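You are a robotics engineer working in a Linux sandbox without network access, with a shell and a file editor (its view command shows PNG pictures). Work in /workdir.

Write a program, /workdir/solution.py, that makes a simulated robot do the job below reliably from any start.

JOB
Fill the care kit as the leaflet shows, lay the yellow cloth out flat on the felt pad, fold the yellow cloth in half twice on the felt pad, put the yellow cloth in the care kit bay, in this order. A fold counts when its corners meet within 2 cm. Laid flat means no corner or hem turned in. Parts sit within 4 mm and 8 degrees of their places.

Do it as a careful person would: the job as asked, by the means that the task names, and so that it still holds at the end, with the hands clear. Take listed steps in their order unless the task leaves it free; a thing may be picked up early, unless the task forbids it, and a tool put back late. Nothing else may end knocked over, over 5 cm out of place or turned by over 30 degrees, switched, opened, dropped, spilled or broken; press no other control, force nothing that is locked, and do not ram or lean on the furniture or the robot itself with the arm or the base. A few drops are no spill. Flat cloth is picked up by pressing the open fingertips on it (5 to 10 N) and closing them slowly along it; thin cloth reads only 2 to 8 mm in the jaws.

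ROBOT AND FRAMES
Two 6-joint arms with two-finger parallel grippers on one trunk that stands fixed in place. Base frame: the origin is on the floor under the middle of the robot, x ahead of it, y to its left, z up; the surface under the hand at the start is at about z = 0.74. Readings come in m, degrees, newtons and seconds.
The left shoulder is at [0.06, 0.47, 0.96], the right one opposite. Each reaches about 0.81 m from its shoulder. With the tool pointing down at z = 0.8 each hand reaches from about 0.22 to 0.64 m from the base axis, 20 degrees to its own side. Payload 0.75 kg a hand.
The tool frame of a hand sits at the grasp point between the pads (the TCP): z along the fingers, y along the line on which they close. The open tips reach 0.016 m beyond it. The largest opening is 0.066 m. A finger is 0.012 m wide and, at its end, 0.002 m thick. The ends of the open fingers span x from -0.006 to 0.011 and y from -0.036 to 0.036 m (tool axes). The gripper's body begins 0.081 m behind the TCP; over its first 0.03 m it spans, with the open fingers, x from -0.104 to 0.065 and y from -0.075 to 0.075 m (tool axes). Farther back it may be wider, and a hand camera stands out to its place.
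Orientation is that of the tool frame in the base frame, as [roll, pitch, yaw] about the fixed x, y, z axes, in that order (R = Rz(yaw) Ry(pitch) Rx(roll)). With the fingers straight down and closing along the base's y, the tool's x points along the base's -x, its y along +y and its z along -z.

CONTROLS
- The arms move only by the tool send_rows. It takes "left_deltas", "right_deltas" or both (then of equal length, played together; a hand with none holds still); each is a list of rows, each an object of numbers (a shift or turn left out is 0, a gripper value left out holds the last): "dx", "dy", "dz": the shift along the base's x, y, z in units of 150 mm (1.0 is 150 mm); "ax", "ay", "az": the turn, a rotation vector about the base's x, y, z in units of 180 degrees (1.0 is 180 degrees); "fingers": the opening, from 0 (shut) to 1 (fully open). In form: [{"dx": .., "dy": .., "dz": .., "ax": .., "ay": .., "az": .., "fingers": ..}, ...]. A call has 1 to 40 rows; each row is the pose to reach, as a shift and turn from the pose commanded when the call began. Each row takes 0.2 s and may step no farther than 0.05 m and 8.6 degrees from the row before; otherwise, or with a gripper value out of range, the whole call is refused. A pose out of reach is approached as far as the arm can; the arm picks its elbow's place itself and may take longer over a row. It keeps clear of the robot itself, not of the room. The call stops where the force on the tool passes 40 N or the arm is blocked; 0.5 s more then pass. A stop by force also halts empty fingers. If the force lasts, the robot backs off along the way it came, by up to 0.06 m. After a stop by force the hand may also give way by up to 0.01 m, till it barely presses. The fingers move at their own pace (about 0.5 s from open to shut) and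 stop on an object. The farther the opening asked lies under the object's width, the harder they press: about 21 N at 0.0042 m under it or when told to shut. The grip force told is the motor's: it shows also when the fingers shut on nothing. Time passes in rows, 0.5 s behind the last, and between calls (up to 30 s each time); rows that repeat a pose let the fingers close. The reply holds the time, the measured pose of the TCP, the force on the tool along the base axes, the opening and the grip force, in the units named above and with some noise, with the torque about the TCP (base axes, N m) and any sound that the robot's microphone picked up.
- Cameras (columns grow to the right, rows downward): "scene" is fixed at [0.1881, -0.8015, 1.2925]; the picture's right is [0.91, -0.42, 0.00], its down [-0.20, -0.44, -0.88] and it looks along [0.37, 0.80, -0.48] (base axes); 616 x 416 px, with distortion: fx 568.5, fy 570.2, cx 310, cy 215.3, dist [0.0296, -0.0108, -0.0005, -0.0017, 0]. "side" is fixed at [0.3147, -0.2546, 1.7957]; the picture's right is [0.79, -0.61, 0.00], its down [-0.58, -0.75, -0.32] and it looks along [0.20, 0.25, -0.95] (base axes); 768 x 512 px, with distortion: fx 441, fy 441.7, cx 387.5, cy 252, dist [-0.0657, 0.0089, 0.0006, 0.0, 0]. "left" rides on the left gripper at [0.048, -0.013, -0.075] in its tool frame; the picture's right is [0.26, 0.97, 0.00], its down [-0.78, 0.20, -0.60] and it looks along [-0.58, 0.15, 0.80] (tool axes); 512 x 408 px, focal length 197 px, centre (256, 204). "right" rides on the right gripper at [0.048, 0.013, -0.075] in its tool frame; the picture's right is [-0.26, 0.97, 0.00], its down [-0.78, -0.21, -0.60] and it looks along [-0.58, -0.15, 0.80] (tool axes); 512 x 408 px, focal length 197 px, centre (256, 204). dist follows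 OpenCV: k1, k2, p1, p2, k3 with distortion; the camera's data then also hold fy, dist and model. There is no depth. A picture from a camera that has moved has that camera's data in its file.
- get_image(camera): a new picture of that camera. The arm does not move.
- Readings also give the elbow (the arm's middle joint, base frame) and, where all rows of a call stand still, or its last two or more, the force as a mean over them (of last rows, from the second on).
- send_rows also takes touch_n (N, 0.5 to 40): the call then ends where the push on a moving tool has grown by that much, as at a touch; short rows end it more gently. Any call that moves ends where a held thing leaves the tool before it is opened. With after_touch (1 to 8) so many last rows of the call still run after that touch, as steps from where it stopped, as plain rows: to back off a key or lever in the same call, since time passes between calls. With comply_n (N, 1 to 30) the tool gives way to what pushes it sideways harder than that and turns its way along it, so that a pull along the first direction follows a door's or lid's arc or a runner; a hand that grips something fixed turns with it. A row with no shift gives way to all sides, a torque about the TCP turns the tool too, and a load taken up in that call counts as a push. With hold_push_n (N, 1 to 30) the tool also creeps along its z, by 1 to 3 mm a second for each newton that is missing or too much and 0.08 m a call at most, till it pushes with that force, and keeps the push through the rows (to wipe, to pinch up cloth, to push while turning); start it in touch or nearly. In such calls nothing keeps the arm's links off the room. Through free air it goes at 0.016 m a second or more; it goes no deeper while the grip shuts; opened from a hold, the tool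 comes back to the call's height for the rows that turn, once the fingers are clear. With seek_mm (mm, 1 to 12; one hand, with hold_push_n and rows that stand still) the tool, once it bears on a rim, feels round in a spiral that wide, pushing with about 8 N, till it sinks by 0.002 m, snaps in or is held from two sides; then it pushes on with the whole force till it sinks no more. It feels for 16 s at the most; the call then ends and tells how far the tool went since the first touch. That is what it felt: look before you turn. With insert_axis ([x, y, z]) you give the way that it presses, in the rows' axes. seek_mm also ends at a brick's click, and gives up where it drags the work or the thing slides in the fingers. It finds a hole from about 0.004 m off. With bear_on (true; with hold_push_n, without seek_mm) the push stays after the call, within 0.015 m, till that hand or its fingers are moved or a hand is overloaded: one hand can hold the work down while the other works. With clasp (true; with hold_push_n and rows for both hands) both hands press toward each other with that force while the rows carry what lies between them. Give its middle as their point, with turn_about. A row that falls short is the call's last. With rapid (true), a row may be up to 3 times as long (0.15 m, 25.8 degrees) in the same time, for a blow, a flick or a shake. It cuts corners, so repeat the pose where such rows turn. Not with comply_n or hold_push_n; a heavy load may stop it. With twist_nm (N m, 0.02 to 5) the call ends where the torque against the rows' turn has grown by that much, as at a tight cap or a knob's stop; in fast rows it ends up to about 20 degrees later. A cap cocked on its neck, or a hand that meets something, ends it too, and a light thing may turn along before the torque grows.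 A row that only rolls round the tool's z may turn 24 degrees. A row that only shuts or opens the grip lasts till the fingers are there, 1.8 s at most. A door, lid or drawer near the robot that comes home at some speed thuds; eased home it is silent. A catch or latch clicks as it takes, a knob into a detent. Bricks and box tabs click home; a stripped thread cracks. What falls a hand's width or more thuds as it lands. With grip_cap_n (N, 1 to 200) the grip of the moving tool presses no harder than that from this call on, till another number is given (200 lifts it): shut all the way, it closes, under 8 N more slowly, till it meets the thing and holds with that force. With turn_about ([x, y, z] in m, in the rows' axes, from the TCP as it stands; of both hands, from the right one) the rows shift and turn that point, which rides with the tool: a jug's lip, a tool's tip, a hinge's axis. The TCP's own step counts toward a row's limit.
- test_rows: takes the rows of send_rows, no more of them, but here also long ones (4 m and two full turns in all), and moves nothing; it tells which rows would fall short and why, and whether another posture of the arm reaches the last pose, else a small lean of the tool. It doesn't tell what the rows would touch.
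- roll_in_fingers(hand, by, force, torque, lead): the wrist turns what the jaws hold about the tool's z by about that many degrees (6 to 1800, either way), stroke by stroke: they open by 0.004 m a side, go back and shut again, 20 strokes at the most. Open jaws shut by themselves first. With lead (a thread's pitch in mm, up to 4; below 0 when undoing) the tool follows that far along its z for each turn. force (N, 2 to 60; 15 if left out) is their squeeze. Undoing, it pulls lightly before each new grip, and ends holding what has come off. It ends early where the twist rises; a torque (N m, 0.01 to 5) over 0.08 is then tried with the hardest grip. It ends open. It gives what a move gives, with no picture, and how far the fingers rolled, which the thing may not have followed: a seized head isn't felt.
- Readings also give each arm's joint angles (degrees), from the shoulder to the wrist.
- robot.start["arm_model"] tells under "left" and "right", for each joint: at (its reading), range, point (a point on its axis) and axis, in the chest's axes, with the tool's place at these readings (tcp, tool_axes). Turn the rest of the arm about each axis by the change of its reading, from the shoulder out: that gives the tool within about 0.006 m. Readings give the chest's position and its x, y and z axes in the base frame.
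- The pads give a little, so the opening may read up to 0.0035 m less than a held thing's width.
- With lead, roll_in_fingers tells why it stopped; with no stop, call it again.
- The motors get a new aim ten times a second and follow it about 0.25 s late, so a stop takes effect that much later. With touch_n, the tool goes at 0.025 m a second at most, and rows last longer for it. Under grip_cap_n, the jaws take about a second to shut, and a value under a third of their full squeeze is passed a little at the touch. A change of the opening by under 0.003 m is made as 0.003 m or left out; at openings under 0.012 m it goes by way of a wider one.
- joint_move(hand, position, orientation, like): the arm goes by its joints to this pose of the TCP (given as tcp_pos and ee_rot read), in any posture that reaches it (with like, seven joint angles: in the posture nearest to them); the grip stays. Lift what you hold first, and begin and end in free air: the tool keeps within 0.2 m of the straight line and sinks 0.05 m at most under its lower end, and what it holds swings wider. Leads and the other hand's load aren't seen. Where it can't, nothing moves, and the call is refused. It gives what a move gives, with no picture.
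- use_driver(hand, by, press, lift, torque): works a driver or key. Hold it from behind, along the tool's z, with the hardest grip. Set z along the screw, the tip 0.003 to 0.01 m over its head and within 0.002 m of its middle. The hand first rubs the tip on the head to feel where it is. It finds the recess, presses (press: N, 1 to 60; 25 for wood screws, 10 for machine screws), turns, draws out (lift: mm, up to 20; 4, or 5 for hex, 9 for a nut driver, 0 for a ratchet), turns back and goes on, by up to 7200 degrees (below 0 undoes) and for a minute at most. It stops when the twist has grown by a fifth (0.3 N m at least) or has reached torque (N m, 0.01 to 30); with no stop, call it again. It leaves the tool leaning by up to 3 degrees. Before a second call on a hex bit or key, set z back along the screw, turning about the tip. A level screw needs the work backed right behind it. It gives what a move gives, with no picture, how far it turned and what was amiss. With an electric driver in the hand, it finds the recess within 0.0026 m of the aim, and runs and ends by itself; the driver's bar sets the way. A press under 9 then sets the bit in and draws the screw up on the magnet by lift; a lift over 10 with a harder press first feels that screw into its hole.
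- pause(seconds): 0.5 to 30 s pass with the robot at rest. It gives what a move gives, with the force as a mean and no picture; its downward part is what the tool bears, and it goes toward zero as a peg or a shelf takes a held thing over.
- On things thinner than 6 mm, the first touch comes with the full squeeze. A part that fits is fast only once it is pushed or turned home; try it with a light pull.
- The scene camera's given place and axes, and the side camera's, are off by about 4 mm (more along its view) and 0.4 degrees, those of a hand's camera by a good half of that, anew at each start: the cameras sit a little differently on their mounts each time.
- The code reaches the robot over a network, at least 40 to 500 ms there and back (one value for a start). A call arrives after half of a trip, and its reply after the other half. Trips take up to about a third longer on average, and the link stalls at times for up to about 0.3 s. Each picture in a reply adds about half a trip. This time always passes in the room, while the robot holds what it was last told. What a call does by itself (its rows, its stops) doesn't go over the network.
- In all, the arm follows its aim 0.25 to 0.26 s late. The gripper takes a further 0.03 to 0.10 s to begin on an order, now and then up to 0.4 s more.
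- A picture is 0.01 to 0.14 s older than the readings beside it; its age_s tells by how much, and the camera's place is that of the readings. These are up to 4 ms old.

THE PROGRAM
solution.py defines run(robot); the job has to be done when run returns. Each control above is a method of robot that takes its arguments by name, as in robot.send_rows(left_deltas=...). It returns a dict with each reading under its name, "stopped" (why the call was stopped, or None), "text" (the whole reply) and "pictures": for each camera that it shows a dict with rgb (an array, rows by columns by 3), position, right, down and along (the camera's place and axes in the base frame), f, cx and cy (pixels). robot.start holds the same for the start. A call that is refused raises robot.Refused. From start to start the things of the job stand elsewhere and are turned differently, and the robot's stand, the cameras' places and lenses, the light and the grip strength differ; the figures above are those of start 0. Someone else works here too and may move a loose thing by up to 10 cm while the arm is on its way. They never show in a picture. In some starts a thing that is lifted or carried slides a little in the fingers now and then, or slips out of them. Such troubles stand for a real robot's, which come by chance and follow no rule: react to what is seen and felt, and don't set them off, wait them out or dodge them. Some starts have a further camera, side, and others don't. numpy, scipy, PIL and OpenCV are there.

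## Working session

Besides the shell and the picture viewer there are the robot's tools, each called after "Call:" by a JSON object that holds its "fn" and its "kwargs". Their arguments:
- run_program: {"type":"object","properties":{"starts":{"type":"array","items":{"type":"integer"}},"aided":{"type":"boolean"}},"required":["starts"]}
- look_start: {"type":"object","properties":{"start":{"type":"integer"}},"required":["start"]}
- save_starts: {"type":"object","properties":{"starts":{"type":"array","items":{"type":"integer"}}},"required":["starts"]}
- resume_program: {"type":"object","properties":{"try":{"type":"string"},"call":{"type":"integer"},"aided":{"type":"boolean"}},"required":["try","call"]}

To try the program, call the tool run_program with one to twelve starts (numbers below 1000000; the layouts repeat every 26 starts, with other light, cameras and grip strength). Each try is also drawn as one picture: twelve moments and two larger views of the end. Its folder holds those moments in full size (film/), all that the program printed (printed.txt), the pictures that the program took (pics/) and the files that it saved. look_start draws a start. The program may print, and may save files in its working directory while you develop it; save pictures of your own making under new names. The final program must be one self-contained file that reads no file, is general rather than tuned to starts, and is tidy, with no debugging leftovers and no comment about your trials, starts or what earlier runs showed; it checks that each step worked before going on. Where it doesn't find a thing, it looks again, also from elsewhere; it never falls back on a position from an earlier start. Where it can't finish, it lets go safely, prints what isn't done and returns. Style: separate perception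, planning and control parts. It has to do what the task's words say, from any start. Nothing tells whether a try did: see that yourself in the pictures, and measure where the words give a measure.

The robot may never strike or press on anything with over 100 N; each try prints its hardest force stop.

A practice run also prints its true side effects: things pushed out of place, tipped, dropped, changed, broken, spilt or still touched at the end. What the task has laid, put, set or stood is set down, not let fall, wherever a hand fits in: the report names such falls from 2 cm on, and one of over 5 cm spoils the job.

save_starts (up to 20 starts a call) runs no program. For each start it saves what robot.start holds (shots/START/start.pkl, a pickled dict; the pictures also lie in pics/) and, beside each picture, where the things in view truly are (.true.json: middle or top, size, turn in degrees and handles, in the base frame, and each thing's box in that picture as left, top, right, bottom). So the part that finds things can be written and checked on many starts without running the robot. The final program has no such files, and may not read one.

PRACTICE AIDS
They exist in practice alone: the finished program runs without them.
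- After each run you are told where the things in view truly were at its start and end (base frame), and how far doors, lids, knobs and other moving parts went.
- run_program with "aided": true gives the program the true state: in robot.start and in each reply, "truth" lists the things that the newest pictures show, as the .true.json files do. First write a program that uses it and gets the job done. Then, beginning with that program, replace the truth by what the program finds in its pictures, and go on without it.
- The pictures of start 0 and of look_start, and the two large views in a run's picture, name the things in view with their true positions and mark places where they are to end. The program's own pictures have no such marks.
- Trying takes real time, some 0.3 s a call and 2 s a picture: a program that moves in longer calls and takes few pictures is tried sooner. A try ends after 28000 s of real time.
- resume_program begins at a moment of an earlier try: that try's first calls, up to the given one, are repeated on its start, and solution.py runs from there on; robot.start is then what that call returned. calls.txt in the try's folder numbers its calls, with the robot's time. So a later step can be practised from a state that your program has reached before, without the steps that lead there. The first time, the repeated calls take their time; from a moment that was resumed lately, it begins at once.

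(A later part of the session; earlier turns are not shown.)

View /workdir/view/a.png

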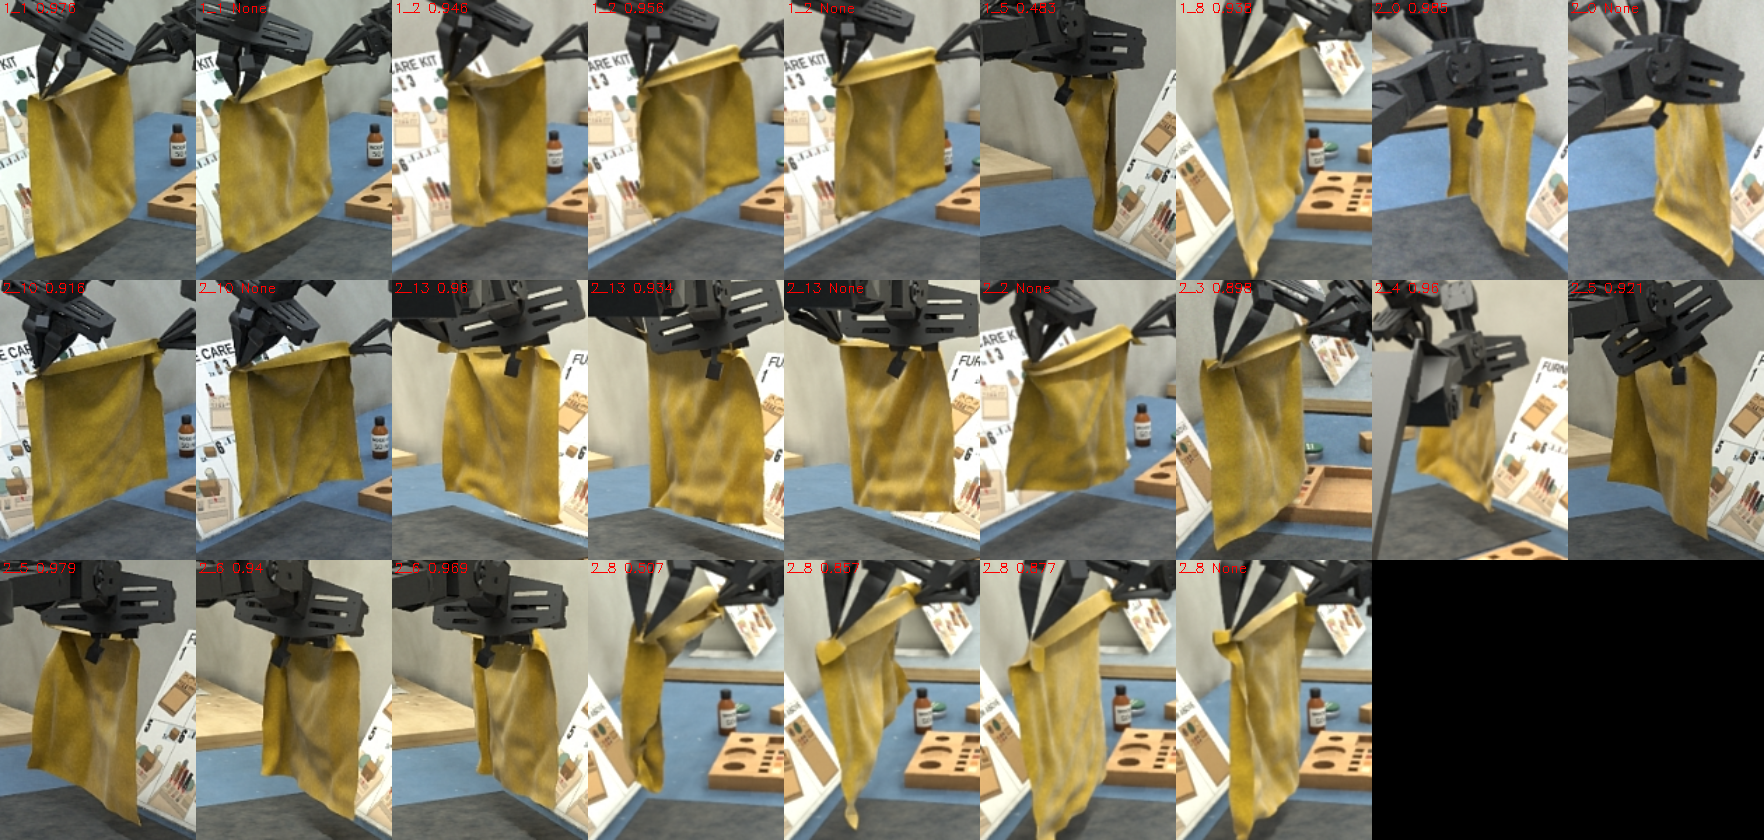

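```bash
cd /workdir/dev; wc -l src/*.py; cat src/g_cloth.py
```

```text
   196 src/a_geometry.py
   295 src/b_models.py
   663 src/c_perception.py
   175 src/c_sight.py
   243 src/d_planning.py
   308 src/d_zcloth.py
   175 src/e_control.py
   201 src/e_zcloth.py
   369 src/f_job.py
   282 src/g_cloth.py
    23 src/h_run.py
  2930 total


# ======================================================================================
# The job: the cloth
# ======================================================================================


class ClothWork:
    """Looks at the cloth, takes the one step that its state asks for, and looks again.

    `stage` is the last state that was seen on the pad: None, or the number of folds."""

    PATIENCE = 2400     # seconds

    def __init__(self, job):
        self.job, self.scene = job, job.scene
        self.left, self.right = self.arms = job.arms
        self.hands = Pinches(job.scene, job.travel)
        self.around, self.stage, self.unravelled, self.flattened, self.drawn = None, None, 0, 0, False
        self.stowed = False

    @property
    def pad(self):
        pose = self.scene.things["pad"].pose
        return upright(*pose.p[:2], FELT, wrap(pose.yaw, np.pi))

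    @property
    def bay(self):
        pose = self.scene.things["tray"].pose @ upright(*BAY.centre, BAY.bottom)
        return upright(*pose.p, wrap(pose.yaw, np.pi / 2))

    def on_pad(self, x=0.0, y=0.0, yaw=0.0):
        """A pose relative to where the middle of the flat cloth's near hem is to lie."""
        return self.pad @ upright(*(np.array([0.014 + x, 0.016 + CLOTH_SIDE / 2 + y]) - PAD.solids[0].half), 0, yaw)

    def off_pad(self, cloth):
        """A shift toward where all of the cloth is well on the pad, first away from the tray; none if it lies on it."""
        points, half = self.pad.local(cloth.outline)[:, :2], np.array(PAD.solids[0].half)
        if (np.abs(points) < half - 0.001).all():
            return np.zeros(3)
        ahead, aside = np.maximum(0, 0.012 - half - points.min(0)) - np.maximum(0, points.max(0) + 0.012 - half)
        return self.pad.R @ [ahead * (aside < 0.03), aside, 0]

    def view(self, arm, target, distance):
        """A view from above, square to the table, with the other hand blanked out."""
        other = self.job.other(arm)
        turn = -15 - bearing(target - arm.kin.shoulder) / DEG if arm is self.left else 0
        view = self.job.look_at(arm, target, distance, turn, -5, alone=other not in self.hands.grips)
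        view.hide_arm(other)
        return view

    def look(self, around, distance=0.5):
        """The cloth, from as many views as it takes to see all of it."""
        views, places = [], [around, self.pad.p, self.pad.p - [0.22, 0, 0], self.bay.p]
        while places and len(views) < 5:
            place = places.pop(0)
            arm = self.right if place[1] < self.bay.p[1] + 0.07 else self.left
            arm = self.job.other(arm) if arm in self.hands.grips else arm
            views.append(self.view(arm, place, distance))
            if views[-1].registered["tray"] is False and not self.hands.grips:
                self.job.find_tray()
            cloth = Cloth(views, self.scene)
            if cloth.found and (not cloth.cut.any() or self.hands.grips or len(views) == 5):
                SHOW(cloth, views)
                return cloth
            if cloth.found:
                places.insert(0, cloth.outline[cloth.cut].mean(0))
        raise Mishap("the cloth is not found")

    def finish(self):
        """Works till the cloth lies folded in the bay, or the time for it is up."""
        deadline = self.job.clock + self.PATIENCE
        while not self.stowed and self.job.clock < deadline:
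            try:
                self.step()
            except Mishap as mishap:
                LOG("MISHAP", mishap)
                self.put_down()

    def step(self):
        """Sees whether the cloth lies folded in the bay, and otherwise brings it a step nearer to that."""
        if self.around is None:
            self.around = self.pad.p
            self.scene.table_edge = table_edge(self.view(self.left, self.pad.p - [0.25, 0, 0], 0.4))
        cloth = self.look(self.around, 0.5 if self.stage is None else 0.36)
        self.around, folds = cloth.middle, cloth.folds()
        if folds is None or (folds > 0 and (self.stage is None or folds > self.stage + 1)):
            self.stage = None
            self.open_up(cloth)
        elif folds == 0 and self.stage != 0 and self.off_pad(cloth).any():
            self.slide(cloth, self.off_pad(cloth))
        elif folds == 2 and cloth.beyond(self.bay, BAY.half) < 0.012:
            self.stowed = True
        else:
            self.stage = folds
            (self.fold_once, self.fold_again, self.stow)[folds](cloth)

    def lay(self, lay, wish):
        """Lifts the cloth, draws it taut if both hands hold it, and lays it down in the lane nearest to a wished one."""
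        hands, both = self.hands, len(self.hands.grips) == 2
        span = np.clip(hands.span - 0.005, 0.12, 0.3) * both
        lane = lay.lane(self.scene, self.arms, hands.grips, span, wish)
        self.around = lane.apply([np.mean(lay.area, axis=0)[0], 0, 0])
        top = lay.stops(lane, hands.grips, span)[0]
        hands.carry([halfway(hands.now(), top), top], pace=0.035)
        if both:
            span = hands.stretch(self.left, self.right)
            lane = lay.lane(self.scene, self.arms, hands.grips, span, wish)
            hands.carry(lay.stops(lane, hands.grips, span)[:1])
        self.job.link.call("pause", seconds=0.5)
        hands.carry(lay.stops(lane, hands.grips, span)[1:])
        return lane

    def put_down(self):
        """Lets go of the cloth, after lowering it if it hangs."""
        hands = self.hands
        for arm in [arm for arm in hands.grips if not hands.holds(arm)]:
            hands.release(arm, push=0)
        with suppress(Mishap):
            for arm in [arm for arm in self.arms if hands.grips and arm not in hands.grips]:
                self.job.park(arm)
            if any(spot.p[2] > FELT + 0.15 for spot in hands.now().values()):
                self.lay(TRIANGLE if len(hands.grips) == 2 else TRAIL, self.on_pad(-0.06))
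        with suppress(Mishap):
            if any(spot.p[2] > FELT + 0.04 for spot in hands.now().values()):
                hands.carry([{arm: spot.raised(FELT + 0.03 - spot.p[2]) for arm, spot in hands.now().items()}])
        hands.release(*hands.grips, push=0)

    def slide(self, cloth, shift):
        """One stroke that draws the flat cloth along, by the edge or the corner that leads."""
        box, sides = cloth.box()
        way = unit(self.pad.R.T @ shift)
        handle = way / np.max(np.abs(way[:2]) / (sides / 2 - 0.025))
        start = box.apply(handle - way * 0.035 * np.abs(np.sin(2 * bearing(way))))
        stroke = unit(shift) * min(np.linalg.norm(shift) + 0.01, 0.15)
        LOG("  slide", start.round(3), shift.round(3), round(box.yaw / DEG))
        self.hands.slide(self.left, cloth, start, start + stroke)
        self.around = cloth.middle + stroke

    # ---- laying it out

    def open_up(self, cloth):
        """Draws a nearly flat cloth back, which unrolls what is turned under; lays it by two open corners; or unravels it."""
        nearly_flat = cloth.area > 0.85 * CLOTH_SIDE ** 2
        if nearly_flat and self.scene.from_tray(cloth.outline).min() < -0.005:
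            return self.slide(cloth, self.off_pad(cloth) * [0, 1, 0] + [0, 0.02, 0])
        pair = near_corners(cloth, self.right, self.left, self.scene)
        leeway = min(cloth.outline[:, 0].min() - max(self.scene.table_edge, 0.19) - 0.02, 0.09)
        if nearly_flat and not self.drawn and leeway > 0.04 and all(corner.flaw < 1.3 for corner in cloth.quadrangle()[::3]):
            self.drawn = True
            return self.slide(cloth, np.array([-leeway, 0, 0]))
        if pair and self.flattened < 3:
            self.flattened += 1
            self.hands.pinch(pair)
            return self.lay_flat()
        self.unravel(cloth)
        self.lay_flat()

    def unravel(self, cloth):
        """Passes from hold to hold, till the hands have two neighbouring corners."""
        self.unravelled, self.flattened = self.unravelled + 1, 0
        self.hands.pinch({self.left: first_pinch(cloth, self.left, self.scene, self.unravelled)})
        self.take_lowest()
        for _ in range(4):
            self.take_apex()
            for _ in range(3):
                is_open, is_spread = self.take_neighbour()
                if is_open:
                    return
                if not is_spread:
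                    break
        raise Mishap("no two neighbouring corners are found")

    def take_lowest(self):
        """Trails the cloth down from the left hand; the right hand takes the end that lands first."""
        for lay in (TRAIL, SHORT_TRAIL):
            self.job.park(self.right)
            lane = self.lay(lay, upright(0.28, 0, TABLE, 82 * DEG))
            for last in (False, True):
                tip = self.look(lane.apply([0.08, 0, 0]), 0.28).tip(-lane.R[:, 0])
                LOG("  tip", lane.local(tip.point).round(2), round(tip.flaw, 1), round(pinch_cost(self.right, tip, self.scene), 1))
                if pinch_cost(self.right, tip, self.scene) < 25:
                    return self.hands.pinch({self.right: tip})
                short = 0.12 - lane.local(tip.point)[0]
                if last or short < 0.02:
                    break
                self.hands.carry([{self.left: self.hands.now()[self.left].shifted(lane.R[:, 0] * short)}])
        raise Mishap("the end of the cloth is out of reach")

    def take_apex(self):
        """Lays the cloth down from any two points; the left hand takes the corner that comes to lie open."""
        lane = self.lay(TRIANGLE, self.on_pad(-0.06))
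        self.hands.release(self.left)
        corner = apex(self.look(lane.apply([0.15, 0.03, 0]), 0.36), lane, tip_of(self.right.pose), self.left, self.scene)
        self.hands.pinch({self.left: corner}, turn=135 * DEG)

    def take_neighbour(self):
        """Lays the hem down that hangs from the left hand; the right hand takes its other end.

        Tells whether that was an open corner, and whether the cloth lay spread."""
        lane = self.lay(SLANT, self.on_pad(0, -0.12, 55 * DEG))
        self.hands.release(self.right, push=0)
        spot = self.hands.now()[self.left]
        self.hands.carry([{self.left: spot.shifted(lane.R @ [0.11, 0, -0.025])}])
        cloth = self.look(spot.p - 0.1 * lane.R[:, 0] - 0.05 * UP, 0.28)
        corner = neighbour(cloth, tip_of(self.left.pose), self.right, self.scene)
        LOG("  spread", round(cloth.area / CLOTH_SIDE ** 2, 2), corner is not None)
        self.hands.pinch({self.right: corner or hem_end(cloth, lane, self.right, self.scene)})
        return corner is not None, cloth.area > 0.45 * CLOTH_SIDE ** 2

    def lay_flat(self):
        self.drawn = False
        self.lay(FLAT, self.on_pad())
        self.hands.release(*self.arms)

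    # ---- folding it

    def fold_once(self, cloth):
        """Lifts the near hem, rolls half of the cloth over, and brings the hem down on the other one."""
        spots = hem_spots(cloth, self.scene)
        middle, span = (spots[0].p + spots[1].p) / 2, np.linalg.norm(spots[0].p - spots[1].p)
        if min(scoop_options(self.right.kin, spots[0], self.hands.obstacles, 1.4 * DEG)[1], default=np.inf) > 20:
            goal = IN_REACH.lane(self.scene, self.arms, self.arms, span, self.on_pad(-0.05))
            return self.slide(cloth, (goal.apply([BITES[1], 0, 0]) - middle) * [1, 1, 0])
        self.hands.scoop(cloth, dict(zip((self.right, self.left), spots)), 1, sides=[-90])
        span, aside = self.hands.span, np.clip(self.on_pad().local(middle)[1], 0, 0.04)
        lane = HALF.lane(self.scene, self.arms, self.arms, span, self.on_pad(0.01, aside))
        self.around = lane.apply([0.07, 0, 0])
        for shortest in (0.262, 0.25):
            self.hands.carry(HALF.stops(lane, self.arms, span))
            if hem := self.lower_hem(lane, shortest):
                over, down = ONTO_HEM.stops(hem, self.arms, span)
                self.hands.carry([over], pace=0.015)
                return self.hands.leave(down)
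        raise Mishap("the lower corners don't lie open")

    def lower_hem(self, lane, shortest):
        """The lane at the middle of the hem that lies; None unless the left hand's camera sees both corners open."""
        ends, aim = [], self.left.pose.R
        for side, turn, lean, tilt in ((1, -85, -20, 5), (-1, -65, 34, 15)):
            self.hands.turn(self.left, lane.R @ rot_y(tilt * DEG) @ tool_rotation(turn * DEG, lean * DEG))
            view = self.scene.look(self.left)
            view.hide_arm(self.right)
            cloth = Cloth([view], self.scene)
            corner = cloth.corner_near(lane.apply([0, side * CLOTH_SIDE / 2, 0]), 0.06)
            LOG("  below", corner and ((lane.local(corner.point) * 1000).round().tolist(), round(float(corner.flaw), 1), TRUE(corner.point), TRUE(cloth.squared(corner, lane))))
            if corner and corner.flaw < 3:
                ends.append(cloth.squared(corner, lane))
        self.hands.turn(self.left, aim)
        if len(ends) < 2 or np.linalg.norm(ends[0] - ends[1]) < shortest:
            return None
        return upright(*np.mean(ends, axis=0)[:2], FELT, bearing(ends[0] - ends[1]) - np.pi / 2)

    def fold_again(self, cloth):
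        """Scoops up the right end of the strip, and turns it over onto the left end."""
        start, stops = arch(cloth, self.scene)
        self.hands.scoop(cloth, {self.left: start}, 2)
        self.hands.carry([{self.left: stop} for stop in stops[1:-1]])
        self.hands.leave({self.left: stops[-1]})
        self.around = (cloth.middle + stops[-1].p) / 2

    # ---- stowing it

    def stow(self, cloth):
        """Scoops up the last crease, and draws the folded cloth after it toward the bay and over its rim."""
        near, far = (corner.point for corner in cloth.quadrangle()[:2])
        inward = unit(np.cross(UP, far - near))
        start = nip(self.scene.ground((near + far) / 2 + inward * BITES[4]), bearing(inward))
        arm, stops = drag(start, self.bay, self.right, self.left, self.hands.obstacles)
        LOG("  stow", arm.hand, [self.bay.local(stop.p).round(3).tolist() for stop in stops])
        self.hands.scoop(cloth, {arm: start}, 4)
        self.hands.carry([{arm: stop} for stop in stops], pace=0.015)
        self.hands.release(arm, gap=0.03, push=2)
        self.around = stops[-1].apply([CLOTH_SIDE / 4 - BITES[4], 0, 0])


def SNAP():
    pass


def SHOW(cloth, views):
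    pass
```

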